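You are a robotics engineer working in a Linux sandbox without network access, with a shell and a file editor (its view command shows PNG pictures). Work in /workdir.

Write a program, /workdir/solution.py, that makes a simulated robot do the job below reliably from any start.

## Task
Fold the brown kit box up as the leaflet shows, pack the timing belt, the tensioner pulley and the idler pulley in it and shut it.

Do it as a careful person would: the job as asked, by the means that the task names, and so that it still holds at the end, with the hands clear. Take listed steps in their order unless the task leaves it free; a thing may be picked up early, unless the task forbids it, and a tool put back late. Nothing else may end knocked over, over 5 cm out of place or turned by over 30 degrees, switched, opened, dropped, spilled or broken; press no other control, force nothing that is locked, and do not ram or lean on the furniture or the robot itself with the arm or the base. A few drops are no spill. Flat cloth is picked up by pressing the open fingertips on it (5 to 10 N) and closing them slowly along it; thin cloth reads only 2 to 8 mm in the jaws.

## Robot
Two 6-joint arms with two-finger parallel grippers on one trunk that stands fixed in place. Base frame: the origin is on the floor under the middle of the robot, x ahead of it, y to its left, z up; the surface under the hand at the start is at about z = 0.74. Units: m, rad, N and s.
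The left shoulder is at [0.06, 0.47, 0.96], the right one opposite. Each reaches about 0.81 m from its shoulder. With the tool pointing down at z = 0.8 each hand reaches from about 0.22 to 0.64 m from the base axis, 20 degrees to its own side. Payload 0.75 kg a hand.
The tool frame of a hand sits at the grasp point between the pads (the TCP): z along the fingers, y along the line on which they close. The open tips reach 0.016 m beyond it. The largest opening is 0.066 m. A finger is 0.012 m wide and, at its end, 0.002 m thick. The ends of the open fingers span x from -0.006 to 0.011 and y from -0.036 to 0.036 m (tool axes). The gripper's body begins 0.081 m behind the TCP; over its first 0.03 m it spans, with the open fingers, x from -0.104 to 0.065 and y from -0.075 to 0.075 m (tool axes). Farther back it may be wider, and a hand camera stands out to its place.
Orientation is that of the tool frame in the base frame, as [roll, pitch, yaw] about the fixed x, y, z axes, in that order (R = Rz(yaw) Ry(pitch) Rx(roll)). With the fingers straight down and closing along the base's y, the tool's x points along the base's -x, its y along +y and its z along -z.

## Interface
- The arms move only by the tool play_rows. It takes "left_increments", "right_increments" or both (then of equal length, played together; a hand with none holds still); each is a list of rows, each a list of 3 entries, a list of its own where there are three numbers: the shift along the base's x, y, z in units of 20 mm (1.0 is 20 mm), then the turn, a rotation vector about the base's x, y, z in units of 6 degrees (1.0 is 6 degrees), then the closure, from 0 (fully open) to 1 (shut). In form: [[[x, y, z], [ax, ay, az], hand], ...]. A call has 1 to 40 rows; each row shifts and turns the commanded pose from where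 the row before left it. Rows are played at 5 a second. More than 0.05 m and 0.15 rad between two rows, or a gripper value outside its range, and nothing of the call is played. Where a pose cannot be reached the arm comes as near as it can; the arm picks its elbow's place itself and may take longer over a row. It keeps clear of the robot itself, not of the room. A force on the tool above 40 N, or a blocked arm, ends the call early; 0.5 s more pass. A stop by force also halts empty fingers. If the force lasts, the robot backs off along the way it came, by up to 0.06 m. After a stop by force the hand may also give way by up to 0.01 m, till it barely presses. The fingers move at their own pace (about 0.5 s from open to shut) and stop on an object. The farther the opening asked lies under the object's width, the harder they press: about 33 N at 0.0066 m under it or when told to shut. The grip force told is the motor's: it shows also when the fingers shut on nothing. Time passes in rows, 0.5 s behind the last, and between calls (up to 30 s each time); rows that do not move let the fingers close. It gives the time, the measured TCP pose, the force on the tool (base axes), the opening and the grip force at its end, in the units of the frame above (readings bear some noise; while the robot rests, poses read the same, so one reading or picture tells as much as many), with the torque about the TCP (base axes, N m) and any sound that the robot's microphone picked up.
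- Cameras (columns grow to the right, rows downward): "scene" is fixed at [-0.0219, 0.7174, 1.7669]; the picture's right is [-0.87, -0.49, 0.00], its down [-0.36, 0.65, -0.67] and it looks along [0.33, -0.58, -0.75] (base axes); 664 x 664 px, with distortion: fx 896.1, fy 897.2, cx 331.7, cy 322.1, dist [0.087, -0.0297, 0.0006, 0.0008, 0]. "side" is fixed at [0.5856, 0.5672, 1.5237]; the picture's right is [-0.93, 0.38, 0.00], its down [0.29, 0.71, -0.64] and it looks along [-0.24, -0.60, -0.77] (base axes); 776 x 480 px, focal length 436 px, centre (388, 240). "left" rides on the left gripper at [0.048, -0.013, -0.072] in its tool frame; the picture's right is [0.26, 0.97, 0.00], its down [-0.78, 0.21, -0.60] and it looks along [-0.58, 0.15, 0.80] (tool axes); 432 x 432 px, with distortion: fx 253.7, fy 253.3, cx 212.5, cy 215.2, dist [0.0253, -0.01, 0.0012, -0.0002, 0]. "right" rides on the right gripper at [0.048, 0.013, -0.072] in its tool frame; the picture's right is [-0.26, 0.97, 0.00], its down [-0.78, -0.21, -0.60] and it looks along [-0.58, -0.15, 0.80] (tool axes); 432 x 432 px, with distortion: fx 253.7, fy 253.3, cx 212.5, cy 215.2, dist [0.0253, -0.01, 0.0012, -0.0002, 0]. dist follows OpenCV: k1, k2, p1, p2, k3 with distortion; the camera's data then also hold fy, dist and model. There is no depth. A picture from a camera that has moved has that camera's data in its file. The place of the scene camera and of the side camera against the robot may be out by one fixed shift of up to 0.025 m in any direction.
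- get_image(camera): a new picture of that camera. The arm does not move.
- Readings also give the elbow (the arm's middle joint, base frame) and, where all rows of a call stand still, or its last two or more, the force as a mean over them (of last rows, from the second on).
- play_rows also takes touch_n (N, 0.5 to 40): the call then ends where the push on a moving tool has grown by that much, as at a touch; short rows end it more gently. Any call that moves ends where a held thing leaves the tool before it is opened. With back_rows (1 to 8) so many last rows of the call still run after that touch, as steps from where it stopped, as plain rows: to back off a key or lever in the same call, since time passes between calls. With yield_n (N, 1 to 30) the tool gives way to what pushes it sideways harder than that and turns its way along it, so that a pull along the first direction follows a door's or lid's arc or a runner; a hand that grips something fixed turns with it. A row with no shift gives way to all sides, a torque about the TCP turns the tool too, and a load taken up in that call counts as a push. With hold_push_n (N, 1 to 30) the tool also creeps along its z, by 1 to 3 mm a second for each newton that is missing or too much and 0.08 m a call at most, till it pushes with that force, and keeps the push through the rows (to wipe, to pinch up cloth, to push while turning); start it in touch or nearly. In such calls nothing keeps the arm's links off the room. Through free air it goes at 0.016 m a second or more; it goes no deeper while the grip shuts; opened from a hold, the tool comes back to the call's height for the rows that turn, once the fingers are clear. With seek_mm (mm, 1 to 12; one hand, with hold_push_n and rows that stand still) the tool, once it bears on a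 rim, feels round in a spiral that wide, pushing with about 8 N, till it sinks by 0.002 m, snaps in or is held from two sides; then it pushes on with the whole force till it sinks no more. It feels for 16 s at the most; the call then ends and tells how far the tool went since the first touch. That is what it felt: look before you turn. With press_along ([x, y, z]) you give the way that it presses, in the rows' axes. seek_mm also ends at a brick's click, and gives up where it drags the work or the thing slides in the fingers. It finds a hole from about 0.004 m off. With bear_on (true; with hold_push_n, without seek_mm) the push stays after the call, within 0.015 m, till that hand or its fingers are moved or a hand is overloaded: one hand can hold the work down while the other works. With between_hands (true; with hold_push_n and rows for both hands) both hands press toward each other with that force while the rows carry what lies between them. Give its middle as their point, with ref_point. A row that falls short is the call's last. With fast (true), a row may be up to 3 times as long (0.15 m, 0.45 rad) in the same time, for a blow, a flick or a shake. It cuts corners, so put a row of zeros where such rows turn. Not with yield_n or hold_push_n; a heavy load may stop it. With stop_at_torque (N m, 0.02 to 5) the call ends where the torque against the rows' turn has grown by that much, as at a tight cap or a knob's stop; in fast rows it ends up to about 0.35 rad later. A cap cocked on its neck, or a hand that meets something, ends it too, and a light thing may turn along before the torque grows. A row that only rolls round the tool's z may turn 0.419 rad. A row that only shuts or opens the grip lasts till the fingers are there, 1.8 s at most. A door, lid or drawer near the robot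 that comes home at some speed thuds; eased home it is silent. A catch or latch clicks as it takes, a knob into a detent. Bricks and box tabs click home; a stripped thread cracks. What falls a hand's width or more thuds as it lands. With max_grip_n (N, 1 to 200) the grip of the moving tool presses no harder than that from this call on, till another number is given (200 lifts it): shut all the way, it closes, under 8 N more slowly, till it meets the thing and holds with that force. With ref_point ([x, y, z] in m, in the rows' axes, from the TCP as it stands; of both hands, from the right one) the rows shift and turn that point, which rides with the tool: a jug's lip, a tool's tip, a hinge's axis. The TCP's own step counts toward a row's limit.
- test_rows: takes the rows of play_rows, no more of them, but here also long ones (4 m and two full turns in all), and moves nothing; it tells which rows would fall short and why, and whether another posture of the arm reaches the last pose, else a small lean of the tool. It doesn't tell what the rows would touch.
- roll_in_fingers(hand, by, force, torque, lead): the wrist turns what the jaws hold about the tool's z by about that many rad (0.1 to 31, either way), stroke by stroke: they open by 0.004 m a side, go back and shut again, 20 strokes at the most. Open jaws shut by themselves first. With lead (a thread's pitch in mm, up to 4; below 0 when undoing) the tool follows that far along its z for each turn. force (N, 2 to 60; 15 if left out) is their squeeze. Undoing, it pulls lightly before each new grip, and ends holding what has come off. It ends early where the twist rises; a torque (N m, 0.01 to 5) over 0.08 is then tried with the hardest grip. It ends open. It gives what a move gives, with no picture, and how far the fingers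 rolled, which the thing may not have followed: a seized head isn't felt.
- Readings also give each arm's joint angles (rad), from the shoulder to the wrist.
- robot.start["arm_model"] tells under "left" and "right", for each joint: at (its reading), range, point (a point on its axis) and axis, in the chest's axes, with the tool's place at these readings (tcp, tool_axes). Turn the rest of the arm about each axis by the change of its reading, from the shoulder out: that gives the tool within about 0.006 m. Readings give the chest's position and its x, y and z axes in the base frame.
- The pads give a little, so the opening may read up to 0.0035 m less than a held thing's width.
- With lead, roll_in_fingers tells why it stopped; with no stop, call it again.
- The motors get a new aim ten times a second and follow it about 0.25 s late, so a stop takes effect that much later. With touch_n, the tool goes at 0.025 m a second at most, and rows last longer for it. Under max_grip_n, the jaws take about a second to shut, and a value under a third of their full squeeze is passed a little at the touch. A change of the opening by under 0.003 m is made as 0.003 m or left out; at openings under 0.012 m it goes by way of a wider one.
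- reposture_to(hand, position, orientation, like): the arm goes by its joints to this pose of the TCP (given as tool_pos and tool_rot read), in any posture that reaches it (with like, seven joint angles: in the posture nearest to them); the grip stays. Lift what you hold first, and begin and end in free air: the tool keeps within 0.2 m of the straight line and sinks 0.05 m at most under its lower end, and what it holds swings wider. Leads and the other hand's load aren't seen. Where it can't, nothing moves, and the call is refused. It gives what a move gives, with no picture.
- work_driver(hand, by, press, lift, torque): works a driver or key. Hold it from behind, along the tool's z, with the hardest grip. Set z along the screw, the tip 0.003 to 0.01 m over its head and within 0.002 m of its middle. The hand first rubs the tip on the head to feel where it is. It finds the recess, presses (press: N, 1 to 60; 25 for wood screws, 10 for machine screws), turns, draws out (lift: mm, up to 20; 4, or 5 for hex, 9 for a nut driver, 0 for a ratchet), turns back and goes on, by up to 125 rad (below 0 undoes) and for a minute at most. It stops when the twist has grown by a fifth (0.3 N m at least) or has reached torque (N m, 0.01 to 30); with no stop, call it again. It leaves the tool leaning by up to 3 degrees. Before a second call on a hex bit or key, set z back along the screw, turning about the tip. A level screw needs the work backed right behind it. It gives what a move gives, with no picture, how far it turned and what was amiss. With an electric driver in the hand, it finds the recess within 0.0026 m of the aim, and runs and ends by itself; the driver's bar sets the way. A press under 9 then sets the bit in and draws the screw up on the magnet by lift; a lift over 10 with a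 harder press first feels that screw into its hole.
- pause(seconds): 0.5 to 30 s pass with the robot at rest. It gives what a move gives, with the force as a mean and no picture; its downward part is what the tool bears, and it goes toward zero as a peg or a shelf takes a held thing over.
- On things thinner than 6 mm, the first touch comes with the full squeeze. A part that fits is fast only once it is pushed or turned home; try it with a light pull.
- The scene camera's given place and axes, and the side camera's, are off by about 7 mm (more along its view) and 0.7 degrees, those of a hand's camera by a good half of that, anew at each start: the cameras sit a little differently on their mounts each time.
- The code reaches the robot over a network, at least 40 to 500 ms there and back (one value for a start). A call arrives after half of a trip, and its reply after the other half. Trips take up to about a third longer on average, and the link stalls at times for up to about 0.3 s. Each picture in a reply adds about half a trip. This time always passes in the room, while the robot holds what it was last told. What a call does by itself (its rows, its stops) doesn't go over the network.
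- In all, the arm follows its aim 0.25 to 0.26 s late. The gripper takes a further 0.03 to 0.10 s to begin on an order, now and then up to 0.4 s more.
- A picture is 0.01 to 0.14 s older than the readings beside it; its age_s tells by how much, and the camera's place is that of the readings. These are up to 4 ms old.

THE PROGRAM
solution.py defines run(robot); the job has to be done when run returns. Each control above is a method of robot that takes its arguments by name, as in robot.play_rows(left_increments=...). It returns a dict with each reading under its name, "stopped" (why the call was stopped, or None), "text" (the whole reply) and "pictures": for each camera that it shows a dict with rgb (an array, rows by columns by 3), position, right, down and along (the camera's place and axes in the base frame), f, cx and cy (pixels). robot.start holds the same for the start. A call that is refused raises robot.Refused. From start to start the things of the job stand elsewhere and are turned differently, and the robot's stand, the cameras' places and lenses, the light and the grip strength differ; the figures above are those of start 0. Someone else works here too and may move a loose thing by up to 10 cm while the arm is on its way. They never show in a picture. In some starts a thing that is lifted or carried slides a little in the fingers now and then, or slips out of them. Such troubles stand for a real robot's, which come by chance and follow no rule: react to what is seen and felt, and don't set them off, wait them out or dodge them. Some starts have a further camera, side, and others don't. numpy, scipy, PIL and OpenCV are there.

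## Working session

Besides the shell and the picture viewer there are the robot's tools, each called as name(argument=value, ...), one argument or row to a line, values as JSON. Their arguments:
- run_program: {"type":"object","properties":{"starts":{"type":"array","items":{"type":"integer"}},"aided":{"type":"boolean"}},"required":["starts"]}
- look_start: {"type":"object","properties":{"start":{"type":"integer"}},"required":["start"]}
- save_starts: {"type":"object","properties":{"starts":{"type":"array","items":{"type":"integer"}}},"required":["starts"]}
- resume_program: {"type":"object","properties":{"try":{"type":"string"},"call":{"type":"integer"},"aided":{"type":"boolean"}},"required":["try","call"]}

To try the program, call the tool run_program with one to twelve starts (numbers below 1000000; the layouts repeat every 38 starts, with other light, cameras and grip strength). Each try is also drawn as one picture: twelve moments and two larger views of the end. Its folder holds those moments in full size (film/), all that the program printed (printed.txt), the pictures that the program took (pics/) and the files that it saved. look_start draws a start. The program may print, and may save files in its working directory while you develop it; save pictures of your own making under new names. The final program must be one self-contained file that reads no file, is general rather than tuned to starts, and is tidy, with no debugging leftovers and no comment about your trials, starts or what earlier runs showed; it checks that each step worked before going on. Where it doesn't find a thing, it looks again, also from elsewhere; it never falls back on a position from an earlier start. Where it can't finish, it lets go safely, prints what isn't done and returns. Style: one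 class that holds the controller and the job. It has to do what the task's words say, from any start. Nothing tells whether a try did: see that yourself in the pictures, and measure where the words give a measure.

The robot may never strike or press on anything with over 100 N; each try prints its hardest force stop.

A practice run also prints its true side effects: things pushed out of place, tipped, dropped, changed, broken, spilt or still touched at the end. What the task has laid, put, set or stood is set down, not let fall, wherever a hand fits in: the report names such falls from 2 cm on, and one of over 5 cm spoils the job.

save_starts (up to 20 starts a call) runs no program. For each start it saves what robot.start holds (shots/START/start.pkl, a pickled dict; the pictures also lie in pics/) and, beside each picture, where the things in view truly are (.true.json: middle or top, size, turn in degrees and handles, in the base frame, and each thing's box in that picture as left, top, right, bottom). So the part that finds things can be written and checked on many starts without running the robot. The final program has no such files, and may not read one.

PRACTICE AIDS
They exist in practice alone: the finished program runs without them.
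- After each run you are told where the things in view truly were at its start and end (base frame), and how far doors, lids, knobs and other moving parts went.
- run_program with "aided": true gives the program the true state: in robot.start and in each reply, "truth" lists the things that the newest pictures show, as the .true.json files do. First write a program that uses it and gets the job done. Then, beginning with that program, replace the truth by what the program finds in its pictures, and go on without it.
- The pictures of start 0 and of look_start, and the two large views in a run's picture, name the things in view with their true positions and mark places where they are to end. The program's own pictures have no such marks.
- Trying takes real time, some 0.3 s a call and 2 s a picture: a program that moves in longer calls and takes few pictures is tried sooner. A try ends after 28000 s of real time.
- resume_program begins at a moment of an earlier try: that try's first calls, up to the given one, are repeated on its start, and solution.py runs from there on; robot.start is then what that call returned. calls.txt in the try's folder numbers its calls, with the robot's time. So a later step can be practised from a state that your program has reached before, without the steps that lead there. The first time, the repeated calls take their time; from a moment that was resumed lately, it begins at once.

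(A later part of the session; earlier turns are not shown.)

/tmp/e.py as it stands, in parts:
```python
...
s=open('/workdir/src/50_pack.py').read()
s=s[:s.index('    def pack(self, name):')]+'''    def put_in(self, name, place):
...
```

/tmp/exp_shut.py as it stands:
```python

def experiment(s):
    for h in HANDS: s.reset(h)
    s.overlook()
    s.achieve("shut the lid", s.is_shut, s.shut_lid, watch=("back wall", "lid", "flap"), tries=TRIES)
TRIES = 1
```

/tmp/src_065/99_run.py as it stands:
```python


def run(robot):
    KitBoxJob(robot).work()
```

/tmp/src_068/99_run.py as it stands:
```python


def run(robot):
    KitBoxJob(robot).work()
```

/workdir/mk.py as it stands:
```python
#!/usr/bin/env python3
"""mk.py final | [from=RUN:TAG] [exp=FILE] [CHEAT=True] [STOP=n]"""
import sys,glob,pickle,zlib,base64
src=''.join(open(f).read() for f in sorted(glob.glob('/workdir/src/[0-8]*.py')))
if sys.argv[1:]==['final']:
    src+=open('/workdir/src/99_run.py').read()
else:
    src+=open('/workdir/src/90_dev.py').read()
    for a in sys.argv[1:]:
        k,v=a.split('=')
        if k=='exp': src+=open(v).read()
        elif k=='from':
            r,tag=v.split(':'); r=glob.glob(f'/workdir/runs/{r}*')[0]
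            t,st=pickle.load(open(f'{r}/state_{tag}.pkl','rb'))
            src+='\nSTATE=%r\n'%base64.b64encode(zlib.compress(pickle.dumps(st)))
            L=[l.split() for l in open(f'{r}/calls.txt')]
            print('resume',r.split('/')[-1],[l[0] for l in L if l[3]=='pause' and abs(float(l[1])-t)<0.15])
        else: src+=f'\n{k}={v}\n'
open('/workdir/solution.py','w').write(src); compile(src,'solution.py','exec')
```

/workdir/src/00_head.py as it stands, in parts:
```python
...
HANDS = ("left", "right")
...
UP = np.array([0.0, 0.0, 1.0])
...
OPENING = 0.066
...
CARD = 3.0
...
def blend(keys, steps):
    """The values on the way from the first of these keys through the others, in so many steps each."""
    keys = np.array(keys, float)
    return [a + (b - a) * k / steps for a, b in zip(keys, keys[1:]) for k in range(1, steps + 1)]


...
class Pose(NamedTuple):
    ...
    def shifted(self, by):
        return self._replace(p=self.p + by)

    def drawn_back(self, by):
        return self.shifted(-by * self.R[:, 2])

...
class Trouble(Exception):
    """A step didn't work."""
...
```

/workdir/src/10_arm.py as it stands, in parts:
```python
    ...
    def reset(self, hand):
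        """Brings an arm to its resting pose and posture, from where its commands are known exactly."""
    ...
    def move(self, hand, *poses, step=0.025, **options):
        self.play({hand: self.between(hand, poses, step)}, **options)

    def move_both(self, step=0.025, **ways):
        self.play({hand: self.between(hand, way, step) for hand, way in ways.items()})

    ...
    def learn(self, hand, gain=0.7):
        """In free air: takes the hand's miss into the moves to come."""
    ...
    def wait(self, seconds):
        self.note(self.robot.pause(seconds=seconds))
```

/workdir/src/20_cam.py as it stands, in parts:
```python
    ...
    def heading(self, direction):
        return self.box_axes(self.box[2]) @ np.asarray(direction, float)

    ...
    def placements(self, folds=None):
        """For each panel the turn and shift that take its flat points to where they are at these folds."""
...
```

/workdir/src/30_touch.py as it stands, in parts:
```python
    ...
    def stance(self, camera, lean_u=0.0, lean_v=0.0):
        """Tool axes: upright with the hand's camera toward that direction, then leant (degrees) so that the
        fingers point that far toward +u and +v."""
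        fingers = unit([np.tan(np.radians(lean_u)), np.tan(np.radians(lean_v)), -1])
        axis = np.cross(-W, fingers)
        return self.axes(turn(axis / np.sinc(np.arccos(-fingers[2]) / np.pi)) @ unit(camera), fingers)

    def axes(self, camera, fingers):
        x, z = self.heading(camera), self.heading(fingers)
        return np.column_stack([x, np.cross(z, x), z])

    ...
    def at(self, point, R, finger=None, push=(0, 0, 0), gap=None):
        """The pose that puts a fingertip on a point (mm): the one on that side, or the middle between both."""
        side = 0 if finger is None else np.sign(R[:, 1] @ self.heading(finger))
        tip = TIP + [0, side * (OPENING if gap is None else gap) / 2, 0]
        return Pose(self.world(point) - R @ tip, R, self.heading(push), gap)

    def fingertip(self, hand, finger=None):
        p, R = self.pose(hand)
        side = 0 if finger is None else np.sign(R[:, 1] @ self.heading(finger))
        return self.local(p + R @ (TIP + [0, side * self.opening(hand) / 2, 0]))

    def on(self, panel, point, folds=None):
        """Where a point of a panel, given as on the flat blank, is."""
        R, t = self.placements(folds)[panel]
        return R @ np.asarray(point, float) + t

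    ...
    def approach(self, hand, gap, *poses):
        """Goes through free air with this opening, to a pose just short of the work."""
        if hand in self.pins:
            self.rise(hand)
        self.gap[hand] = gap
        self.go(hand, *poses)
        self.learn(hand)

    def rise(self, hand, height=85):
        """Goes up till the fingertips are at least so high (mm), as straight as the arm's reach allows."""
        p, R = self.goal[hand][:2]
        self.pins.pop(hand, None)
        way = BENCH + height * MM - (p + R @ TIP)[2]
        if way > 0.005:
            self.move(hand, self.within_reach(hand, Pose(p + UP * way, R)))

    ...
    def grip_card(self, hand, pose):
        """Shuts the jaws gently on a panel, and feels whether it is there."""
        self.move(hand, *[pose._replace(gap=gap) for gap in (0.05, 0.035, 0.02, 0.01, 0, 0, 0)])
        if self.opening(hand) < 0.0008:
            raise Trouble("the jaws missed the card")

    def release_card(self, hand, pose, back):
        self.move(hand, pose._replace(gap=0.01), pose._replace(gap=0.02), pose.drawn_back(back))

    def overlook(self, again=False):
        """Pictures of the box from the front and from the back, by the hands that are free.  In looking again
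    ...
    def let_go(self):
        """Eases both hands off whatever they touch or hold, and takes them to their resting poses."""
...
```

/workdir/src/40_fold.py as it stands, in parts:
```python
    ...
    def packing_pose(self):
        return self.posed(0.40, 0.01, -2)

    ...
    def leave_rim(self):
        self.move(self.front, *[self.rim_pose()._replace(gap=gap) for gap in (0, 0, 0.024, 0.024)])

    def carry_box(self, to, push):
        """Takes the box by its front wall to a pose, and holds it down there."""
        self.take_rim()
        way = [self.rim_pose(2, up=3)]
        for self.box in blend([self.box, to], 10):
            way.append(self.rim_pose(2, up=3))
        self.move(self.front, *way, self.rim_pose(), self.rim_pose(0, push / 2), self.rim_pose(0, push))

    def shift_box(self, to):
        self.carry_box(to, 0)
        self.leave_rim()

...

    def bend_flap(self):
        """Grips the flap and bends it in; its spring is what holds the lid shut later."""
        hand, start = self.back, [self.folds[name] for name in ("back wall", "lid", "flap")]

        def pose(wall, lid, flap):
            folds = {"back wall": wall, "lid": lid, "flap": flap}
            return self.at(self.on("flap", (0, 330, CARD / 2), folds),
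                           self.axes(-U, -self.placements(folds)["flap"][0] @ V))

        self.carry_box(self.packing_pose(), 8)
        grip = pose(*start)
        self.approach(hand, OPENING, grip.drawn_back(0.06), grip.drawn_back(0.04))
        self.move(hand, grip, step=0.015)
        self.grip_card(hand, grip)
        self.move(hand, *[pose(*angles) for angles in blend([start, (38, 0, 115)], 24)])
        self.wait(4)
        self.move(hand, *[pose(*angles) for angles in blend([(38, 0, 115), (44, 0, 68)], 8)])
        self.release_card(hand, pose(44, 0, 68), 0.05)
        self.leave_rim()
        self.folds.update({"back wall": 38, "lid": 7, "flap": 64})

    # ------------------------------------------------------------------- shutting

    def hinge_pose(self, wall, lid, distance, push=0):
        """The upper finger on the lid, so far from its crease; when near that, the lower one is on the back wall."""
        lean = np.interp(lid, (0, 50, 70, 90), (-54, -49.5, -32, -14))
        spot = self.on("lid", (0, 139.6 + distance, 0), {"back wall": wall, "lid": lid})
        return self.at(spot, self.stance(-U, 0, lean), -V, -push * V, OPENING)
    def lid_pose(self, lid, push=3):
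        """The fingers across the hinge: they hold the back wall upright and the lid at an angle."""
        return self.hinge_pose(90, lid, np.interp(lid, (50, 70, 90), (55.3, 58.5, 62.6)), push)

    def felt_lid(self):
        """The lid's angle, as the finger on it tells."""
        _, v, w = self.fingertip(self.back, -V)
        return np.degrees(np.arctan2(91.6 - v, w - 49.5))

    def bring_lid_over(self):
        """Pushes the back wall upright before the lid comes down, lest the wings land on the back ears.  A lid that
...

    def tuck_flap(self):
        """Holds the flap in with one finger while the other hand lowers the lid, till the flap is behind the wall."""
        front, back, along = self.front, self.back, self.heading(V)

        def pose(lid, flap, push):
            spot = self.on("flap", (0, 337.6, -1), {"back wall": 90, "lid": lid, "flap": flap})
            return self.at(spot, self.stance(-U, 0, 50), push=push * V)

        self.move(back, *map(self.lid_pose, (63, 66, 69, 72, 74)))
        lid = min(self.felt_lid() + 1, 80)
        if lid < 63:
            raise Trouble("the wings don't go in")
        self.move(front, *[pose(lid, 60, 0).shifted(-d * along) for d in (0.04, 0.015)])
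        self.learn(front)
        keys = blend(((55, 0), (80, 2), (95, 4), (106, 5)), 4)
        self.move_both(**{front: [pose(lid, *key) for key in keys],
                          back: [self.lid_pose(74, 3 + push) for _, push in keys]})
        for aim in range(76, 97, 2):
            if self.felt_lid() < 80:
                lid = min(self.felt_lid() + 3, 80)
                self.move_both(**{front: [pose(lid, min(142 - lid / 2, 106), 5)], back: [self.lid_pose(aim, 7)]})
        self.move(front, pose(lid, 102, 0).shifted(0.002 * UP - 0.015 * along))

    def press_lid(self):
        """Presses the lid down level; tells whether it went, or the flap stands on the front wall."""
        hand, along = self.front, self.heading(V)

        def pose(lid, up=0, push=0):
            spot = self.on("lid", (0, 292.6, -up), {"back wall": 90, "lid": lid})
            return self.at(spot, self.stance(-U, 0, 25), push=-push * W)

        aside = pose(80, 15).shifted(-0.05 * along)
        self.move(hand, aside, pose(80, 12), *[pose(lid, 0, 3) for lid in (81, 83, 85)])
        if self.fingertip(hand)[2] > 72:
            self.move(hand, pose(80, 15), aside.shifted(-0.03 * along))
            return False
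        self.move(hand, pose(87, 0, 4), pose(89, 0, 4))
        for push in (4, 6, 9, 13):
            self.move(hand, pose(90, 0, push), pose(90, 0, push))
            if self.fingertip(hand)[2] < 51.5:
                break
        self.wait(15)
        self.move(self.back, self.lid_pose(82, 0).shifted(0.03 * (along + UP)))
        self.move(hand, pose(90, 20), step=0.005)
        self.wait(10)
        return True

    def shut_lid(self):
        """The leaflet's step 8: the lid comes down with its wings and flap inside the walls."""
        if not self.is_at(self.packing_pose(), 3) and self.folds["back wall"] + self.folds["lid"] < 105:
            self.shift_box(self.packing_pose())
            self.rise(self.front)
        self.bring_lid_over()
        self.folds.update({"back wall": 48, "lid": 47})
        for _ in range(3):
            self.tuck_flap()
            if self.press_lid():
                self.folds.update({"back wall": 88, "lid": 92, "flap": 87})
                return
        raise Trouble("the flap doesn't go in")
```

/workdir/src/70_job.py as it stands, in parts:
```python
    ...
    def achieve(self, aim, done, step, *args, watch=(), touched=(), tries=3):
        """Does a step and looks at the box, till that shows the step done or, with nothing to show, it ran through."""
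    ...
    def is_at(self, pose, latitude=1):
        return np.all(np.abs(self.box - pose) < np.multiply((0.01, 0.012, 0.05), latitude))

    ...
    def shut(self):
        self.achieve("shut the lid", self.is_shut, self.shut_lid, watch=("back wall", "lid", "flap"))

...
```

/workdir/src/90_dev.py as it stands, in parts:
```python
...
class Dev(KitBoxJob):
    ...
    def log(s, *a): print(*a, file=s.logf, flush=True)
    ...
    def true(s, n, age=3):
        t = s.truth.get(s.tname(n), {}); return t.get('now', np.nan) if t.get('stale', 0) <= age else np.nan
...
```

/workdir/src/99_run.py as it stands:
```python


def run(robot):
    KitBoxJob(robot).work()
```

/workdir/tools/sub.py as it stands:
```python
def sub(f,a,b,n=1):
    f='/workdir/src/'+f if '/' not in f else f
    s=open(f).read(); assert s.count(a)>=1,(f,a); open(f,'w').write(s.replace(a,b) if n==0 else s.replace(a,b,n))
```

```bash
cd /workdir && cat > /tmp/exp_m.py <<'E'

def experiment(s):
    for h in HANDS: s.reset(h)
    s.overlook(); s.bring_lid_over(); s.folds.update({"back wall": 48, "lid": 47})
    front, back, along = s.front, s.back, s.heading(V)
    def spot(lid, flap): return s.on("flap", (0, 337.6, -1), {"back wall": 90, "lid": lid, "flap": flap})
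    s.move(back, *map(s.lid_pose, (63, 66)))
    first = True
    for dzs in ((0, 3, 6, 9, 12), (-3, -6)):
      for dz in dzs:
        for cmd in (69, 75):
          for mode in ('arc', 'flat'):
            s.move(back, *map(s.lid_pose, (cmd - 4, cmd - 2, cmd)))
            lid = s.felt_lid() + 1; t0 = s.true('lid', 0) + s.true('back wall', 0) - 90
            def pose(flap, push):
                p = spot(lid, flap)
                if mode == 'flat': p[2] = spot(lid, 60)[2]
                return s.at(p + dz * W, s.stance(-U, 0, 50), push=push * V)
            s.move(front, *[pose(60, 0).shifted(-d * along) for d in (0.04, 0.015)])
            if first: s.learn(front); first = False
            keys = blend(((55, 0), (80, 2), (95, 4), (106, 5)), 4)
            s.move_both(**{front: [pose(*key) for key in keys], back: [s.lid_pose(cmd, 3 + push) for _, push in keys]})
            s.log(f'CASE dz{dz} cmd{cmd} {mode} felt {lid - 1:.1f} true {t0:.1f} -> lid', s.true('lid', 0), 'bw', s.true('back wall', 0), 'flap', s.true('flap', 0), s.fingertip(front))
            s.move_both(**{front: [pose(80, 0), pose(60, 0).shifted(-0.02 * along)], back: [s.lid_pose(cmd - 3), s.lid_pose(63)]})
    s.let_go()
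E
./mk.py from=083_start1008:x exp=/tmp/exp_m.py
```

```text
resume 083_start1008 []
```

resume_program(
  try="083_start1008",
  call=506,
  aided=true,
)

```text
start 1008: the program ran to its end; ended at 1460 s after 134 calls; force stops 0; side effects: none; picture: runs/089_start1008/film.png
truly, at the start (base frame, m): brown kit box middle [0.397, 0.009, 0.741], turned 24.0 degrees; timing belt middle [0.632, 0.473, 0.751], turned -92.0 degrees; brown kit box inside top [0.396, 0.01, 0.743], turned 24.0 degrees; tensioner pulley middle [0.557, -0.3, 0.751], turned -161.0 degrees; idler pulley middle [0.369, -0.287, 0.751], turned -12.0 degrees; brown kit box left front ear middle [0.334, -0.147, 0.741], turned to -0.0 degrees (shut 90.0, open 0.0); brown kit box inner wall middle [0.466, -0.147, 0.741], turned to 0.0 degrees (shut 90.0, open 0.0); brown kit box wall top middle [0.455, -0.122, 0.741], turned to -0.0 degrees (shut 90.0, open 0.0); brown kit box front wall middle [0.444, -0.097, 0.741], turned to -0.0 degrees (shut 90.0, open 0.0); brown kit box back wall middle [0.35, 0.115, 0.741], turned to -0.0 degrees (shut 90.0, open 0.0); brown kit box lid middle [0.305, 0.216, 0.741], turned to -0.0 degrees (shut 90.0, open 0.0); brown kit box left side middle [0.287, -0.04, 0.741], turned to 0.0 degrees (shut 90.0, open 0.0); brown kit box left back ear middle [0.24, 0.065, 0.741], turned to 0.0 degrees (shut 90.0, open 0.0); brown kit box left lid wing middle [0.203, 0.174, 0.741], turned to 0.0 degrees (shut 90.0, open 0.0); brown kit box right back ear middle [0.461, 0.163, 0.741], turned to 0.0 degrees (shut 90.0, open 0.0); brown kit box right lid wing middle [0.405, 0.263, 0.741], turned to 0.0 degrees (shut 90.0, open 0.0)
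truly, at the end (base frame, m): brown kit box middle [0.428, -0.001, 0.741], turned -4.0 degrees; timing belt middle [0.431, 0.035, 0.754], turned 176.0 degrees; brown kit box inside top [0.429, 0.0, 0.743], turned -4.0 degrees; tensioner pulley middle [0.385, -0.027, 0.754], turned -101.0 degrees; idler pulley middle [0.463, -0.033, 0.754], turned 32.0 degrees; brown kit box left lid wing middle [0.344, 0.095, 0.865], turned to 92.8 degrees (shut 90.0, open 0.0); brown kit box lid middle [0.436, 0.107, 0.865], turned to 47.2 degrees (shut 90.0, open 0.0); brown kit box lid flap middle [0.434, 0.075, 0.956], turned to 64.7 degrees (shut 90.0, open 0.0); brown kit box wall top middle [0.422, -0.09, 0.79], turned to 81.8 degrees (shut 90.0, open 0.0); brown kit box left back ear middle [0.366, 0.093, 0.765], turned to 87.2 degrees (shut 90.0, open 0.0); brown kit box left front ear middle [0.355, -0.085, 0.765], turned to 89.6 degrees (shut 90.0, open 0.0); brown kit box back wall middle [0.436, 0.105, 0.76], turned to 51.4 degrees (shut 90.0, open 0.0); brown kit box front wall middle [0.422, -0.093, 0.766], turned to 89.5 degrees (shut 90.0, open 0.0); brown kit box inner wall middle [0.422, -0.086, 0.767], turned to 97.2 degrees (shut 90.0, open 0.0); brown kit box right lid wing middle [0.526, 0.082, 0.865], turned to 90.9 degrees (shut 90.0, open 0.0)
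truly, parts that move: brown kit box left front ear turns from 90 (shut) to 0 (open) degrees: -0 at the start, -0 to 89.6 on the way, 89.6 at the end; brown kit box inner wall turns from 90 (shut) to 0 (open) degrees: 0 at the start, 0 to 97.3 on the way, 97.2 at the end; brown kit box wall top turns from 90 (shut) to 0 (open) degrees: -0 at the start, -0 to 81.8 on the way, 81.8 at the end; brown kit box front wall turns from 90 (shut) to 0 (open) degrees: -0 at the start, -0 to 89.5 on the way, 89.5 at the end; brown kit box back wall turns from 90 (shut) to 0 (open) degrees: -0 at the start, -0 to 90.5 on the way, 51.4 at the end; brown kit box lid turns from 90 (shut) to 0 (open) degrees: -0 at the start, -0 to 80.9 on the way, 47.2 at the end; brown kit box left side turns from 90 (shut) to 0 (open) degrees: 0 at the start, 0 to 90.2 on the way, 90.1 at the end; brown kit box left back ear turns from 90 (shut) to 0 (open) degrees: 0 at the start, 0 to 90.1 on the way, 87.2 at the end
steps 0
```

```bash
cd /workdir; grep CASE runs/089*/log.txt; tail -3 runs/089*/log.txt | cut -c1-200
```

```text
CASE dz0 cmd69 arc felt 64.2 true 64.9 -> lid 66.0 bw 90.1 flap 104.2 [  7.4 -73.9 101.1]
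CASE dz0 cmd69 flat felt 64.2 true 64.8 -> lid 66.4 bw 89.5 flap 91.5 [  5.7 -74.  111.9]
CASE dz0 cmd75 arc felt 70.5 true 71.1 -> lid 71.8 bw 90.0 flap 108.9 [  6.6 -78.2  81.5]
CASE dz0 cmd75 flat felt 71.5 true 71.7 -> lid 80.6 bw 86.1 flap 70.7 [  6.2 -80.1  87.4]
CASE dz3 cmd69 arc felt 64.4 true 65.6 -> lid 71.7 bw 85.2 flap 96.7 [  7. -74. 103.]
CASE dz3 cmd69 flat felt 64.9 true 65.5 -> lid 71.8 bw 84.7 flap 79.2 [  4.  -75.1 112. ]
CASE dz3 cmd75 arc felt 71.0 true 70.8 -> lid 80.9 bw 86.1 flap 77.8 [  8.4 -81.2  84.3]
CASE dz3 cmd75 flat felt 70.3 true 71.0 -> lid 78.5 bw 85.8 flap 71.5 [  3.8 -78.4  94.4]
CASE dz6 cmd69 arc felt 65.6 true 66.5 -> lid 71.2 bw 85.9 flap 96.2 [  6.3 -74.6 102.7]
CASE dz6 cmd69 flat felt 65.0 true 65.7 -> lid 72.0 bw 84.7 flap 70.0 [  2.6 -72.8 114.4]
CASE dz6 cmd75 arc felt 70.3 true 70.2 -> lid 76.6 bw 85.6 flap 99.8 [  8.1 -79.2  88.1]
CASE dz6 cmd75 flat felt 70.3 true 70.1 -> lid 76.5 bw 85.5 flap 83.3 [  3.5 -79.6  95.6]
CASE dz9 cmd69 arc felt 65.2 true 66.0 -> lid 72.5 bw 84.7 flap 91.8 [  5.4 -73.4 107.8]
CASE dz9 cmd69 flat felt 65.8 true 66.5 -> lid 71.6 bw 85.4 flap 64.5 [ -0.1 -73.  115.2]
CASE dz9 cmd75 arc felt 70.4 true 70.6 -> lid 79.7 bw 86.0 flap 70.0 [  5.1 -80.   91. ]
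CASE dz9 cmd75 flat felt 70.4 true 70.9 -> lid 76.6 bw 85.5 flap 70.1 [  2.3 -78.7  99.4]
CASE dz12 cmd69 arc felt 64.3 true 65.3 -> lid 72.3 bw 84.7 flap 72.9 [  2.1 -73.4 112.7]
CASE dz12 cmd69 flat felt 64.6 true 65.4 -> lid 66.9 bw 89.1 flap 64.5 [ -3.  -69.6 121.3]
CASE dz12 cmd75 arc felt 70.0 true 70.3 -> lid 78.6 bw 85.8 flap 71.1 [  3.3 -79.   94.7]
CASE dz12 cmd75 flat felt 69.5 true 70.2 -> lid 73.1 bw 88.4 flap 64.4 [ -1.8 -74.8 105.9]
CASE dz-3 cmd69 arc felt 64.5 true 65.4 -> lid 72.3 bw 84.8 flap 105.2 [  4.2 -73.6  95. ]
CASE dz-3 cmd69 flat felt 64.1 true 65.3 -> lid 72.1 bw 84.7 flap 91.8 [  3.6 -74.4 106.8]
CASE dz-3 cmd75 arc felt 70.2 true 70.4 -> lid 76.3 bw 85.5 flap 106.9 [  3.7 -77.6  77.5]
CASE dz-3 cmd75 flat felt 70.0 true 70.5 -> lid 76.1 bw 85.5 flap 98.8 [  3.6 -79.8  86.6]
CASE dz-6 cmd69 arc felt 64.1 true 64.8 -> lid 71.5 bw 84.6 flap 107.4 [  3.4 -73.1  93.6]
CASE dz-6 cmd69 flat felt 64.2 true 64.6 -> lid 71.0 bw 84.5 flap 98.7 [  4.1 -74.6 104.1]
CASE dz-6 cmd75 arc felt 70.1 true 69.9 -> lid 76.4 bw 85.5 flap 111.0 [  2.8 -76.5  74.1]
CASE dz-6 cmd75 flat felt 69.6 true 69.9 -> lid 76.0 bw 85.5 flap 101.6 [  4.1 -79.8  85.1]
      .let_go:839 B[  3.5 105.   98.6] e[2.5 4.6 0.1] F[ 4 -3 -2] g66.0 | box [28 -7] -2 fw90 wt82 iw97 bw61 lid53 feN90 beN88 wN93 feF90 beF88 wF91
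      .let_go:838 F[   0.1 -113.6   82.9] e[-0.5 -0.5 -1.5] F[-2 -1  3] g16.1 | box [28 -7] -2 fw90 wt82 iw97 bw61 lid53 feN90 beN88 wN93 feF90 beF88 wF91
      .let_go:839 F[  -0.1 -151.5  114.1] e[-0.8 -0.2 -2.6] F[ 4  3 -3] g66.0 | box [28 -7] -2 fw90 wt82 iw97 bw61 lid53 flap65 feN90 beN88 wN93 beF88 wF91
```

```bash
cd /workdir && sed -n 232,340p src/40_fold.py
```

```text
        """Rolls the front wall, or takes it anew if it stands rolled but its tabs aren't home."""
        if not self.is_rolled():
            return self.roll_front()
        self.approach(self.front, 0.03, self.rim_pose(up=75), self.rim_pose(up=40))
        self.move(self.front, self.rim_pose(up=-13), step=0.012)
        self.seat_tabs()

    def rim_pose(self, tilt=0.0, push=0.0, up=0.0):
        """The grip from above on the rolled front wall, with the box tipped forward by so many degrees."""
        pose = self.at((0, -88.3, 20 + up), self.stance(-U), push=-push * W)
        return pose.turned(self.rotation(U, tilt), self.world((0, -93.1, 0)))

    def take_rim(self):
        hand = self.front
        self.approach(hand, 0.04, self.rim_pose(up=75), self.rim_pose(up=40))
        self.move(hand, self.rim_pose(), step=0.015)
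        self.set_grip(hand, 0)
        if self.opening(hand) < 0.005:
            raise Trouble("the jaws missed the front wall")

    def leave_rim(self):
        self.move(self.front, *[self.rim_pose()._replace(gap=gap) for gap in (0, 0, 0.024, 0.024)])

    def carry_box(self, to, push):
        """Takes the box by its front wall to a pose, and holds it down there."""
        self.take_rim()
        way = [self.rim_pose(2, up=3)]
        for self.box in blend([self.box, to], 10):
            way.append(self.rim_pose(2, up=3))
        self.move(self.front, *way, self.rim_pose(), self.rim_pose(0, push / 2), self.rim_pose(0, push))

    def shift_box(self, to):
        self.carry_box(to, 0)
        self.leave_rim()

    # ------------------------------------------------------- back wall, wings and flap

    def wing_pose(self, k, angle, folds=None, slant=30, radius=29):
        """The jaws on a wing at an angle, so far from its crease; they come from the lid's end and slant inward."""
        wing, (c, s) = ("wing", k), cos_sin(slant)
        folds = {**(folds or {}), wing: angle}
        Q = self.placements(folds)[wing][0]
        return self.at(self.on(wing, ((92 + radius) * k, 276, CARD / 2), folds),
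                       self.axes(Q @ (s * V - k * c * U), Q @ (-c * V - k * s * U)))

    def raise_back(self):
        """Tips the box forward so that the lid is in the air, grips that by a wing and raises the back wall with it."""
        front, back, tilt = self.front, self.back, 35
        start, end = self.box, self.posed(0.41, 0.0, 16)

        def pose(wall, lid, tilt=0):
            return self.wing_pose(NEAR, 0, {"base": tilt, "back wall": wall, "lid": lid})

        self.box = end
        grip = pose(self.folds["back wall"] - 1, self.folds["lid"] - 1, tilt)
        self.box = start
        self.approach(back, OPENING, grip.drawn_back(0.11))
        self.take_rim()
        way = [self.rim_pose(t, up=t / 3) for t in (4, 8, 12)]
        for self.box, t in zip(blend([start, end], 10), blend([12, tilt], 10)):
            way.append(self.rim_pose(t, up=4))
        self.move(front, *way, self.rim_pose(tilt))
        try:
            self.move(back, grip.drawn_back(0.035))
            self.learn(back)
            self.move(back, grip, step=0.015)
            self.grip_card(back, grip)
        except Trouble:
            self.move(back, grip._replace(gap=OPENING), grip.drawn_back(0.11))
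            self.move(front, *[self.rim_pose(t) for t in blend([tilt, 0], 10)])
            raise
        shares = np.linspace(0, 1, 12)
        self.play({front: [self.rim_pose(tilt * (1 - t), 8 * t * t) for t in shares],
                   back: [pose(40 * t, 18 * t, tilt * (1 - t)) for t in shares]})
        self.move(back, *[pose(wall, 18) for wall in np.linspace(44, 93, 13)])
        self.wait(6)
        self.move(back, *[pose(*angles) for angles in blend([(93, 18), (44, 6)], 10)])
        self.release_card(back, pose(44, 6), 0.07)
        self.leave_rim()
        self.folds.update({"back wall": 41, "lid": 6})

    def turn_wing(self, k):
        """Grips a wing and turns it in as far as the finger between it and the lid allows."""
        hand, start = self.back, self.folds["wing", k]
        self.carry_box(self.posed(0.41, 0.0, 16), 8)
        grip = self.wing_pose(k, start)
        self.approach(hand, OPENING, grip.drawn_back(0.075).shifted(0.05 * UP), grip.drawn_back(0.075),
                      grip.drawn_back(0.035))
        self.move(hand, grip, step=0.015)
        self.grip_card(hand, grip)
        self.move(hand, *[self.wing_pose(k, angle) for angle in np.linspace(start, 138, 22)])
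        self.wait(6)
        self.move(hand, *[self.wing_pose(k, angle) for angle in np.linspace(138, 83, 9)])
        self.release_card(hand, self.wing_pose(k, 83), 0.07)
        self.leave_rim()
        self.folds["wing", k] = 80

    def pinch_wing(self, k):
        """Squeezes a wing and the lid together like pliers, so that the wing springs back to square."""
        hand = self.back

        def pose(angle):
            half = (180 - angle) / 2
            (c, s), depth = cos_sin(half), np.interp(angle, (95, 120, 145, 160), (34, 39, 52, 56))
            pose = self.wing_pose(k, -half, slant=35, radius=4.3 - depth * c)
            return pose._replace(gap=((depth + min(depth, 40)) * s + CARD * c) * MM)

        self.carry_box(self.posed(0.41, 0.0, 16) if k == FAR else self.posed(0.42, 0.0, -8), 24)
        wide = pose(95)._replace(gap=OPENING)
```

```bash
cd /workdir && cp -r src src_v1 && PYTHONPATH=tools python3 - <<'E'
from sub import sub
f='src/40_fold.py'
t=open(f).read()
a=t.index('    def bend_flap(self):'); b=t.index('    # ------------------------------------------------------------------- shutting')
t=t[:a]+'''    def bend_flap(self):
        """Bends the flap in while the box is held; its spring is what holds the lid shut later."""
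        self.carry_box(self.packing_pose(), 8)
        self.crease_flap(self.back, (38, 0), (44, 0))
        self.leave_rim()
        self.folds.update({"back wall": 38, "lid": 7})

    def crease_flap(self, hand, bent, eased):
        """Grips the flap and bends it, with the back wall and lid at the first angles; lets go at the second."""
        start = [self.folds[name] for name in ("back wall", "lid", "flap")]

        def pose(wall, lid, flap):
            folds = {"back wall": wall, "lid": lid, "flap": flap}
            return self.at(self.on("flap", (0, 330, CARD / 2), folds),
                           self.axes(-U, -self.placements(folds)["flap"][0] @ V))

        grip = pose(*start)
        self.approach(hand, OPENING, grip.drawn_back(0.06), grip.drawn_back(0.04))
        self.move(hand, grip, step=0.015)
        self.grip_card(hand, grip)
        self.move(hand, *[pose(*angles) for angles in blend([start, (*bent, 115)], 24)])
        self.wait(4)
        self.move(hand, *[pose(*angles) for angles in blend([(*bent, 115), (*eased, 68)], 8)])
        self.release_card(hand, pose(*eased, 68), 0.05)
        self.folds["flap"] = 64

'''+t[b:]
a=t.index('    def tuck_flap(self):'); b=t.index('    def press_lid(self):')
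t=t[:a]+'''    def tuck_flap(self, lower):
        """Holds the flap in with one finger, so many mm lower than usual, while the other hand brings the lid
        down; tells whether the flap went behind the front wall."""
        front, back, along = self.front, self.back, self.heading(V)

        def pose(lid, flap, push):
            distance = np.interp(flap, (55, 106), (26, np.interp(lid, (70, 78), (29, 25)))) + lower
            spot = self.on("flap", (0, 312.6 + distance, -1), {"back wall": 90, "lid": lid, "flap": flap})
            return self.at(spot, self.stance(-U, 0, 50), push=push * V)

        self.move(back, *map(self.lid_pose, (63, 66)))
        for start in range(68, 77, 2):
            self.move(back, self.lid_pose(start))
            if self.felt_lid() > 64:
                break
        else:
            raise Trouble("the wings don't go in")
        lid = min(self.felt_lid() + 1, 80)
        self.move(front, *[pose(lid, 60, 0).shifted(-d * along) for d in (0.04, 0.015)])
        self.learn(front)
        keys = blend(((55, 0), (80, 2), (95, 4), (106, 5)), 4)
        self.move_both(**{front: [pose(lid, *key) for key in keys],
                          back: [self.lid_pose(start, 3 + push) for _, push in keys]})
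        for aim in range(start + 2, 97, 2):
            if self.felt_lid() < 80:
                lid = min(self.felt_lid() + 3, 80)
                self.move_both(**{front: [pose(lid, min(142 - lid / 2, 106), 5)], back: [self.lid_pose(aim, 7)]})
        went = self.felt_lid() >= 80
        self.move(front, pose(lid, 102, 0).shifted(0.004 * UP - (0.015 if went else 0.04) * along))
        return went

'''+t[b:]
open(f,'w').write(t)
sub(f,'''        if not self.is_at(self.packing_pose(), 3) and self.folds["back wall"] + self.folds["lid"] < 105:
            self.shift_box(self.packing_pose())
            self.rise(self.front)
        self.bring_lid_over()
        self.folds.update({"back wall": 48, "lid": 47})
        for _ in range(3):
            self.tuck_flap()
            if self.press_lid():
''','''        if self.folds["back wall"] + self.folds["lid"] < 115:
            if self.folds["flap"] < 48:
                return self.crease_flap(self.front, (44, 18), (48, 35))
            if not self.is_at(self.packing_pose(), 3):
                self.shift_box(self.packing_pose())
                self.rise(self.front)
        self.bring_lid_over()
        self.folds.update({"back wall": 48, "lid": 47})
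        for lower in (0, 2):
            if self.tuck_flap(lower) and self.press_lid():
''')
sub('src/70_job.py','''self.shut_lid, watch=("back wall", "lid", "flap"))''','''self.shut_lid, watch=("back wall", "lid", "flap"), tries=6)''')
E
grep -n "def shut_lid" -A18 src/40_fold.py; sed -i 's/TRIES = 1/TRIES = 6/' /tmp/exp_shut.py; ./mk.py from=083_start1008:x exp=/tmp/exp_shut.py
```

```text
466:    def shut_lid(self):
467-        """The leaflet's step 8: the lid comes down with its wings and flap inside the walls."""
468-        if self.folds["back wall"] + self.folds["lid"] < 115:
469-            if self.folds["flap"] < 48:
470-                return self.crease_flap(self.front, (44, 18), (48, 35))
471-            if not self.is_at(self.packing_pose(), 3):
472-                self.shift_box(self.packing_pose())
473-                self.rise(self.front)
474-        self.bring_lid_over()
475-        self.folds.update({"back wall": 48, "lid": 47})
476-        for lower in (0, 2):
477-            if self.tuck_flap(lower) and self.press_lid():
478-                self.folds.update({"back wall": 88, "lid": 92, "flap": 87})
479-                return
480-        raise Trouble("the flap doesn't go in")
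resume 083_start1008 []
```

resume_program(
  try="083_start1008",
  call=506,
  aided=true,
)

```text
start 1008: the program ran to its end; ended at 1296 s after 43 calls; force stops 0; side effects: none; picture: runs/090_start1008/film.png
truly, at the start (base frame, m): brown kit box middle [0.397, 0.009, 0.741], turned 24.0 degrees; timing belt middle [0.632, 0.473, 0.751], turned -92.0 degrees; brown kit box inside top [0.396, 0.01, 0.743], turned 24.0 degrees; tensioner pulley middle [0.557, -0.3, 0.751], turned -161.0 degrees; idler pulley middle [0.369, -0.287, 0.751], turned -12.0 degrees; brown kit box left front ear middle [0.334, -0.147, 0.741], turned to -0.0 degrees (shut 90.0, open 0.0); brown kit box inner wall middle [0.466, -0.147, 0.741], turned to 0.0 degrees (shut 90.0, open 0.0); brown kit box wall top middle [0.455, -0.122, 0.741], turned to -0.0 degrees (shut 90.0, open 0.0); brown kit box front wall middle [0.444, -0.097, 0.741], turned to -0.0 degrees (shut 90.0, open 0.0); brown kit box back wall middle [0.35, 0.115, 0.741], turned to -0.0 degrees (shut 90.0, open 0.0); brown kit box lid middle [0.305, 0.216, 0.741], turned to -0.0 degrees (shut 90.0, open 0.0); brown kit box left side middle [0.287, -0.04, 0.741], turned to 0.0 degrees (shut 90.0, open 0.0); brown kit box left back ear middle [0.24, 0.065, 0.741], turned to 0.0 degrees (shut 90.0, open 0.0); brown kit box left lid wing middle [0.203, 0.174, 0.741], turned to 0.0 degrees (shut 90.0, open 0.0); brown kit box right back ear middle [0.461, 0.163, 0.741], turned to 0.0 degrees (shut 90.0, open 0.0); brown kit box right lid wing middle [0.405, 0.263, 0.741], turned to 0.0 degrees (shut 90.0, open 0.0)
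truly, at the end (base frame, m): brown kit box middle [0.399, 0.002, 0.741], turned -3.0 degrees; brown kit box wall top middle [0.395, -0.087, 0.79], turned to 81.8 degrees (shut 90.0, open 0.0); brown kit box front wall middle [0.395, -0.09, 0.766], turned to 89.5 degrees (shut 90.0, open 0.0); brown kit box inner wall middle [0.395, -0.083, 0.767], turned to 97.2 degrees (shut 90.0, open 0.0); brown kit box right front ear middle [0.462, -0.09, 0.766], turned to 89.6 degrees (shut 90.0, open 0.0); brown kit box lid middle [0.399, 0.007, 0.787], turned to 91.7 degrees (shut 90.0, open 0.0); brown kit box left lid wing middle [0.308, 0.008, 0.768], turned to 93.6 degrees (shut 90.0, open 0.0); brown kit box left side middle [0.303, 0.006, 0.766], turned to 90.1 degrees (shut 90.0, open 0.0); brown kit box right lid wing middle [0.49, 0.0, 0.768], turned to 92.1 degrees (shut 90.0, open 0.0); brown kit box right side middle [0.496, -0.003, 0.766], turned to 89.3 degrees (shut 90.0, open 0.0); brown kit box back wall middle [0.403, 0.093, 0.766], turned to 90.0 degrees (shut 90.0, open 0.0); box leaflet middle [0.71, 0.061, 0.873], turned -90.0 degrees
truly, parts that move: brown kit box left front ear turns from 90 (shut) to 0 (open) degrees: -0 at the start, -0 to 89.6 on the way, 89.6 at the end; brown kit box inner wall turns from 90 (shut) to 0 (open) degrees: 0 at the start, 0 to 97.3 on the way, 97.2 at the end; brown kit box wall top turns from 90 (shut) to 0 (open) degrees: -0 at the start, -0 to 81.8 on the way, 81.8 at the end; brown kit box front wall turns from 90 (shut) to 0 (open) degrees: -0 at the start, -0 to 89.5 on the way, 89.5 at the end; brown kit box back wall turns from 90 (shut) to 0 (open) degrees: -0 at the start, -0 to 90.5 on the way, 90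 at the end; brown kit box lid turns from 90 (shut) to 0 (open) degrees: -0 at the start, -0 to 91.7 on the way, 91.7 at the end; brown kit box left side turns from 90 (shut) to 0 (open) degrees: 0 at the start, 0 to 90.2 on the way, 90.1 at the end; brown kit box left back ear turns from 90 (shut) to 0 (open) degrees: 0 at the start, 0 to 90.1 on the way, 89.6 at the end
steps 1
```

```bash
cd /workdir; cat > tools/sh.sh <<'E'
#!/bin/sh
sed -E 's/ (fw|wt|iw|s[NF]|fe[NF]|be[NF]|w[NF])[0-9]+//g; s/ g[0-9.]+//g; s/ +/ /g' "$@" | cut -c1-200
E
chmod +x tools/sh.sh; tools/sh.sh runs/090*/log.txt
```

```text
 >> taken
1 shut_lid t=1212
 .bring_lid_over:1250 F[ 0.6 -104.6 32.4] e[0.6 0.4 0.4] F[-2 -2 3] | box [0 0] -1 bw38 lid7 flap64
 .bring_lid_over:1251 F[ -1.2 -94.1 32.1] e[-1.2 0.9 0.2] F[-4 -4 2] | box [0 0] -1 flap64
 .bring_lid_over:1252 B[ 1.6 303. 51.1] e[ 1.7 -1.5 -0.2] F[ 4 1 -5] | box [0 0] -1 bw38 lid7 flap64
 .bring_lid_over:1253 B[ 1. 69.7 60.8] e[1. 1.7 3. ] F[-2 3 -1] | box [0 0] -1 bw90 lid56 flap64
 .bring_lid_over:1254 F[ 3.6 -139. 32.5] e[3.5 0.9 0.5] F[ 4 4 -4] | box [0 0] -1 bw90 lid56
 .tuck_flap:1266 B[ 1.2 66.1 59.7] e[1.2 0.1 4.4] F[-6 6 4] | box [ 0 -1] -1 bw90 lid61 flap64
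 .tuck_flap:1268 B[ 1.2 65.5 58.2] e[ 1.1 -0.1 3.8] F[-4 4 4] | box [ 0 -1] -1 bw90 lid64 flap64
 .tuck_flap:1268 B[ 1. 64.6 56.7] e[ 0.9 -0.4 3.2] F[-4 5 4] | box [ 0 -1] -1 bw90 lid66 flap64
 .tuck_flap:1274 F[ -0.5 -104.2 105.8] e[-0.5 0.6 1.2] F[-3 -4 2] | box [ 0 -1] -1 bw90 lid67 flap64
 .tuck_flap:1277 F[ 6.2 -74.5 91. ] e[ 6. -1.3 1.1] F[-4 -8 2] B[ 1. 64.7 56.3] e[ 1. -0.5 2.9] F[-5 8 2] | box [ 0 -1] -1 bw90 lid67 flap106
 .tuck_flap:1282 F[ 6.3 -76.1 84.8] e[ 6.2 -1.2 2.3] F[ 1 -1 2] B[ 1. 64.4 56.1] e[1. 0. 3.5] F[-6 10 2] | box [ 0 -1] -1 bw90 lid68 flap105
 .tuck_flap:1282 F[ 5.9 -76.7 82. ] e[ 5.8 -1.3 1.8] F[ 1 -1 2] B[ 1.1 63.6 55.6] e[ 1.1 -0.2 3.9] F[-6 9 3] | box [ 0 -1] -1 bw90 lid69 flap105
 .tuck_flap:1282 F[ 6.1 -78.2 76.3] e[ 6. -2. 0.4] F[ 0 -2 2] B[ 1.4 63.2 54.7] e[ 1.3 -0.1 4. ] F[-6 9 3] | box [ 0 -1] -1 bw90 lid71 flap105
 .tuck_flap:1282 F[ 5.5 -78.9 73.7] e[ 5.4 -1.6 2. ] F[ 1 -2 2] B[ 1.9 62.8 54. ] e[ 1.7 -0. 4.3] F[-6 8 2] | box [ 0 -1] -1 bw90 lid73 flap105
 .tuck_flap:1282 F[ 5.6 -79.8 68.5] e[ 5.5 -1.5 1.2] F[ 0 -3 3] B[ 1.9 62.4 52.8] e[1.8 0. 4.1] F[-6 9 2] | box [ 0 -1] -1 bw90 lid75 flap104
 .tuck_flap:1282 F[ 5.7 -81.2 64. ] e[ 5.5 -1.9 1.8] F[ 1 -2 2] B[ 2.1 61.8 51.9] e[ 2. -0.2 4.3] F[-6 9 2] | box [ 0 -1] -1 bw90 lid77 flap102
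 .tuck_flap:1282 F[ 5.7 -82.1 57.8] e[ 5.5 -2.1 1.2] F[ 0 -4 3] B[ 2.3 61.5 51. ] e[ 2.2 -0.2 4.5] F[-6 9 3] | box [ 0 -1] -1 bw90 lid79 flap102
 .tuck_flap:1282 F[ 5.6 -82.3 55.2] e[ 5.5 -2. 0.8] F[ 1 -2 2] B[ 2.4 61.3 50. ] e[ 2.4 -0. 4.6] F[-5 9 4] | box [ 0 -1] -1 bw90 lid80 flap101
 .tuck_flap:1282 F[ 6.5 -83.4 54.6] e[ 6.3 -3.1 0.2] F[ 1 -3 1] B[ 2.4 60.7 49. ] e[ 2.3 -0.3 4.7] F[-6 10 4] | box [ 0 -1] -1 bw90 lid82 flap99
 .tuck_flap:1284 F[ 4. -94.5 58.4] e[4. 0.9 0. ] F[ 4 3 -4] | box [-1 -3] -0 bw90 lid83 flap95
 .press_lid:1296 F[ 1.3 -60.5 63.6] e[ 1.2 0.3 -0.6] F[0 0 3] | box [-1 -4] -1 bw90 lid85 flap94
 .press_lid:1300 F[ 1.2 -61.5 52.3] e[ 1.2 -0.1 -1.3] F[0 1 4] | box [-1 -4] -1 bw90 lid89 flap91
 .press_lid:1302 F[ 1.2 -61.8 49.6] e[ 1.2 -0.4 -1.4] F[0 2 4] | box [-1 -4] -1 bw90 lid90 flap90
 .press_lid:1306 B[ 1.8 94.9 79.4] e[1.7 2.7 1.9] F[ 5 -5 -1] | box [-1 -5] -1 bw90 lid91 flap89
 .press_lid:1307 F[ 1.2 -61.8 69.4] e[ 1.2 -0.4 -1.6] F[ 0 0 -3] | box [-1 -5] -1 bw90 lid92 flap89
 seen [-1 -7 -1] bw90 lid91 flap68(89)(94)(92) [0 1
```

```bash
cd /workdir && cat > /tmp/felt.py <<'E'
import glob,re,numpy as np
out=[]
for f in sorted(glob.glob('runs/0[5-8]*/log.txt')):
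    L=[l for l in open(f) if '.tuck_flap' in l]
    if len(L)<3 or 'start1008' in f: continue
    m=re.search(r'F\[([^\]]*)\] e\[([^\]]*)\]',L[1]); t=re.search(r'bw(\d+) lid(\d+)',L[1])
    if not(m and t): continue
    w=float(m[1].split()[2])-float(m[2].split()[2])
    lids=np.arange(55,85,.05); r=np.radians
    ws=49.5+173*np.sin(r(90-lids))-25*np.sin(r(lids+60-90))+1*np.cos(r(lids+60-90))
    out.append((f.split('/')[1],lids[np.abs(ws-w).argmin()]-1,int(t[1])+int(t[2])-90))
d=np.array([o[2]-o[1] for o in out]); print(len(d),d.mean(),d.std(),np.sort(d).round(1))
E
python3 /tmp/felt.py
```

```text
69 -1.6101449275353799 17.61230749621736 [-1.466e+02 -3.200e+00 -3.200e+00 -1.300e+00 -1.200e+00 -8.000e-01
 -7.000e-01 -6.000e-01 -5.000e-01 -3.000e-01 -2.000e-01 -1.000e-01
 -1.000e-01 -1.000e-01 -1.000e-01 -0.000e+00  0.000e+00  0.000e+00
  1.000e-01  1.000e-01  1.000e-01  2.000e-01  2.000e-01  2.000e-01
  2.000e-01  3.000e-01  3.000e-01  5.000e-01  5.000e-01  5.000e-01
  6.000e-01  6.000e-01  6.000e-01  6.000e-01  7.000e-01  7.000e-01
  7.000e-01  7.000e-01  7.000e-01  8.000e-01  8.000e-01  8.000e-01
  8.000e-01  8.000e-01  9.000e-01  9.000e-01  9.000e-01  9.000e-01
  9.000e-01  1.000e+00  1.100e+00  1.200e+00  1.200e+00  1.300e+00
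  1.300e+00  1.300e+00  1.300e+00  1.400e+00  1.400e+00  1.500e+00
  1.800e+00  1.800e+00  1.800e+00  1.900e+00  2.000e+00  2.000e+00
  2.000e+00  2.100e+00  2.700e+00]
```

```bash
cd /workdir && cat > /tmp/exp_bias.py <<'E'

def experiment(s):
    case = int(round((s.reading['t'] - 1199) * 0)) if False else CASE
    for h in HANDS: s.reset(h)
    s.overlook()
    felt = s.felt_lid
    s.felt_lid = lambda: felt() + case
    s.achieve("shut the lid", s.is_shut, s.shut_lid, watch=("back wall", "lid", "flap"), tries=2)
E
./mk.py from=083_start1008:x exp=/tmp/exp_bias.py CASE=3
```

```text
resume 083_start1008 []
```

resume_program(
  try="083_start1008",
  call=506,
  aided=true,
)

```text
start 1008: the program crashed; ended at 1212 s after 9 calls; force stops 0; side effects: none; picture: runs/091_start1008/film.png
truly, at the start (base frame, m): brown kit box middle [0.397, 0.009, 0.741], turned 24.0 degrees; timing belt middle [0.632, 0.473, 0.751], turned -92.0 degrees; brown kit box inside top [0.396, 0.01, 0.743], turned 24.0 degrees; tensioner pulley middle [0.557, -0.3, 0.751], turned -161.0 degrees; idler pulley middle [0.369, -0.287, 0.751], turned -12.0 degrees; brown kit box left front ear middle [0.334, -0.147, 0.741], turned to -0.0 degrees (shut 90.0, open 0.0); brown kit box inner wall middle [0.466, -0.147, 0.741], turned to 0.0 degrees (shut 90.0, open 0.0); brown kit box wall top middle [0.455, -0.122, 0.741], turned to -0.0 degrees (shut 90.0, open 0.0); brown kit box front wall middle [0.444, -0.097, 0.741], turned to -0.0 degrees (shut 90.0, open 0.0); brown kit box back wall middle [0.35, 0.115, 0.741], turned to -0.0 degrees (shut 90.0, open 0.0); brown kit box lid middle [0.305, 0.216, 0.741], turned to -0.0 degrees (shut 90.0, open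 0.0); brown kit box left side middle [0.287, -0.04, 0.741], turned to 0.0 degrees (shut 90.0, open 0.0); brown kit box left back ear middle [0.24, 0.065, 0.741], turned to 0.0 degrees (shut 90.0, open 0.0); brown kit box left lid wing middle [0.203, 0.174, 0.741], turned to 0.0 degrees (shut 90.0, open 0.0); brown kit box right back ear middle [0.461, 0.163, 0.741], turned to 0.0 degrees (shut 90.0, open 0.0); brown kit box right lid wing middle [0.405, 0.263, 0.741], turned to 0.0 degrees (shut 90.0, open 0.0)
truly, at the end (base frame, m): brown kit box middle [0.4, 0.007, 0.741], turned -3.0 degrees; timing belt middle [0.402, 0.042, 0.754], turned 178.0 degrees; brown kit box inside top [0.4, 0.009, 0.743], turned -3.0 degrees; tensioner pulley middle [0.358, -0.02, 0.754], turned -100.0 degrees; idler pulley middle [0.436, -0.024, 0.754], turned 34.0 degrees; brown kit box lid flap middle [0.411, 0.253, 0.912], turned to 64.3 degrees (shut 90.0, open 0.0); brown kit box wall top middle [0.396, -0.081, 0.79], turned to 81.8 degrees (shut 90.0, open 0.0); brown kit box front wall middle [0.396, -0.085, 0.766], turned to 89.5 degrees (shut 90.0, open 0.0); brown kit box inner wall middle [0.396, -0.078, 0.767], turned to 97.3 degrees (shut 90.0, open 0.0); brown kit box left front ear middle [0.329, -0.078, 0.765], turned to 89.6 degrees (shut 90.0, open 0.0); brown kit box left lid wing middle [0.317, 0.191, 0.848], turned to 93.6 degrees (shut 90.0, open 0.0); brown kit box lid middle [0.408, 0.198, 0.832], turned to 6.9 degrees (shut 90.0, open 0.0); brown kit box right front ear middle [0.463, -0.084, 0.766], turned to 89.6 degrees (shut 90.0, open 0.0); brown kit box right lid wing middle [0.499, 0.183, 0.848], turned to 92.1 degrees (shut 90.0, open 0.0); brown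 kit box left side middle [0.303, 0.011, 0.766], turned to 90.2 degrees (shut 90.0, open 0.0); brown kit box right side middle [0.497, 0.003, 0.766], turned to 89.1 degrees (shut 90.0, open 0.0)
truly, parts that move: brown kit box left front ear turns from 90 (shut) to 0 (open) degrees: -0 at the start, -0 to 89.6 on the way, 89.6 at the end; brown kit box inner wall turns from 90 (shut) to 0 (open) degrees: 0 at the start, 0 to 97.3 on the way, 97.3 at the end; brown kit box wall top turns from 90 (shut) to 0 (open) degrees: -0 at the start, -0 to 81.8 on the way, 81.8 at the end; brown kit box front wall turns from 90 (shut) to 0 (open) degrees: -0 at the start, -0 to 89.5 on the way, 89.5 at the end; brown kit box back wall turns from 90 (shut) to 0 (open) degrees: -0 at the start, -0 to 37.9 on the way, 37.9 at the end; brown kit box lid turns from 90 (shut) to 0 (open) degrees: -0 at the start, -0 to 6.9 on the way, 6.9 at the end; brown kit box left side turns from 90 (shut) to 0 (open) degrees: 0 at the start, 0 to 90.2 on the way, 90.2 at the end; brown kit box left back ear turns from 90 (shut) to 0 (open) degrees: 0 at the start, 0 to 86.3 on the way, 86.3 at the end
Traceback (most recent call last):
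  File "solution.py", line 1703, in run
    try: experiment(s) if 'experiment' in globals() else s.work()
         ~~~~~~~~~~^^^
  File "solution.py", line 1716, in experiment
    s.achieve("shut the lid", s.is_shut, s.shut_lid, watch=("back wall", "lid", "flap"), tries=2)
    ~~~~~~~~~^^^^^^^^^^^^^^^^^^^^^^^^^^^^^^^^^^^^^^^^^^^^^^^^^^^^^^^^^^^^^^^^^^^^^^^^^^^^^^^^^^^^
  File "solution.py", line 1661, in achieve
    s.count -= 1; s.mark(s.count + 1); s.count += 1; s.stepname = step.__name__
                  ~~~~~~^^^^^^^^^^^^^
  File "solution.py", line 1635, in mark
    pickle.dump((s.reading['t'], s.state()), open(f'state_{tag}.pkl', 'wb'))
    ~~~~~~~~~~~^^^^^^^^^^^^^^^^^^^^^^^^^^^^^^^^^^^^^^^^^^^^^^^^^^^^^^^^^^^^^
AttributeError: Can't get local object 'experiment.<locals>.<lambda>'
```

```bash
cd /workdir && tools/sh.sh runs/091*/log.txt | tail -n +8; ./mk.py from=083_start1008:x exp=/tmp/exp_bias.py CASE=-3
```

```text
resume 083_start1008 []
```

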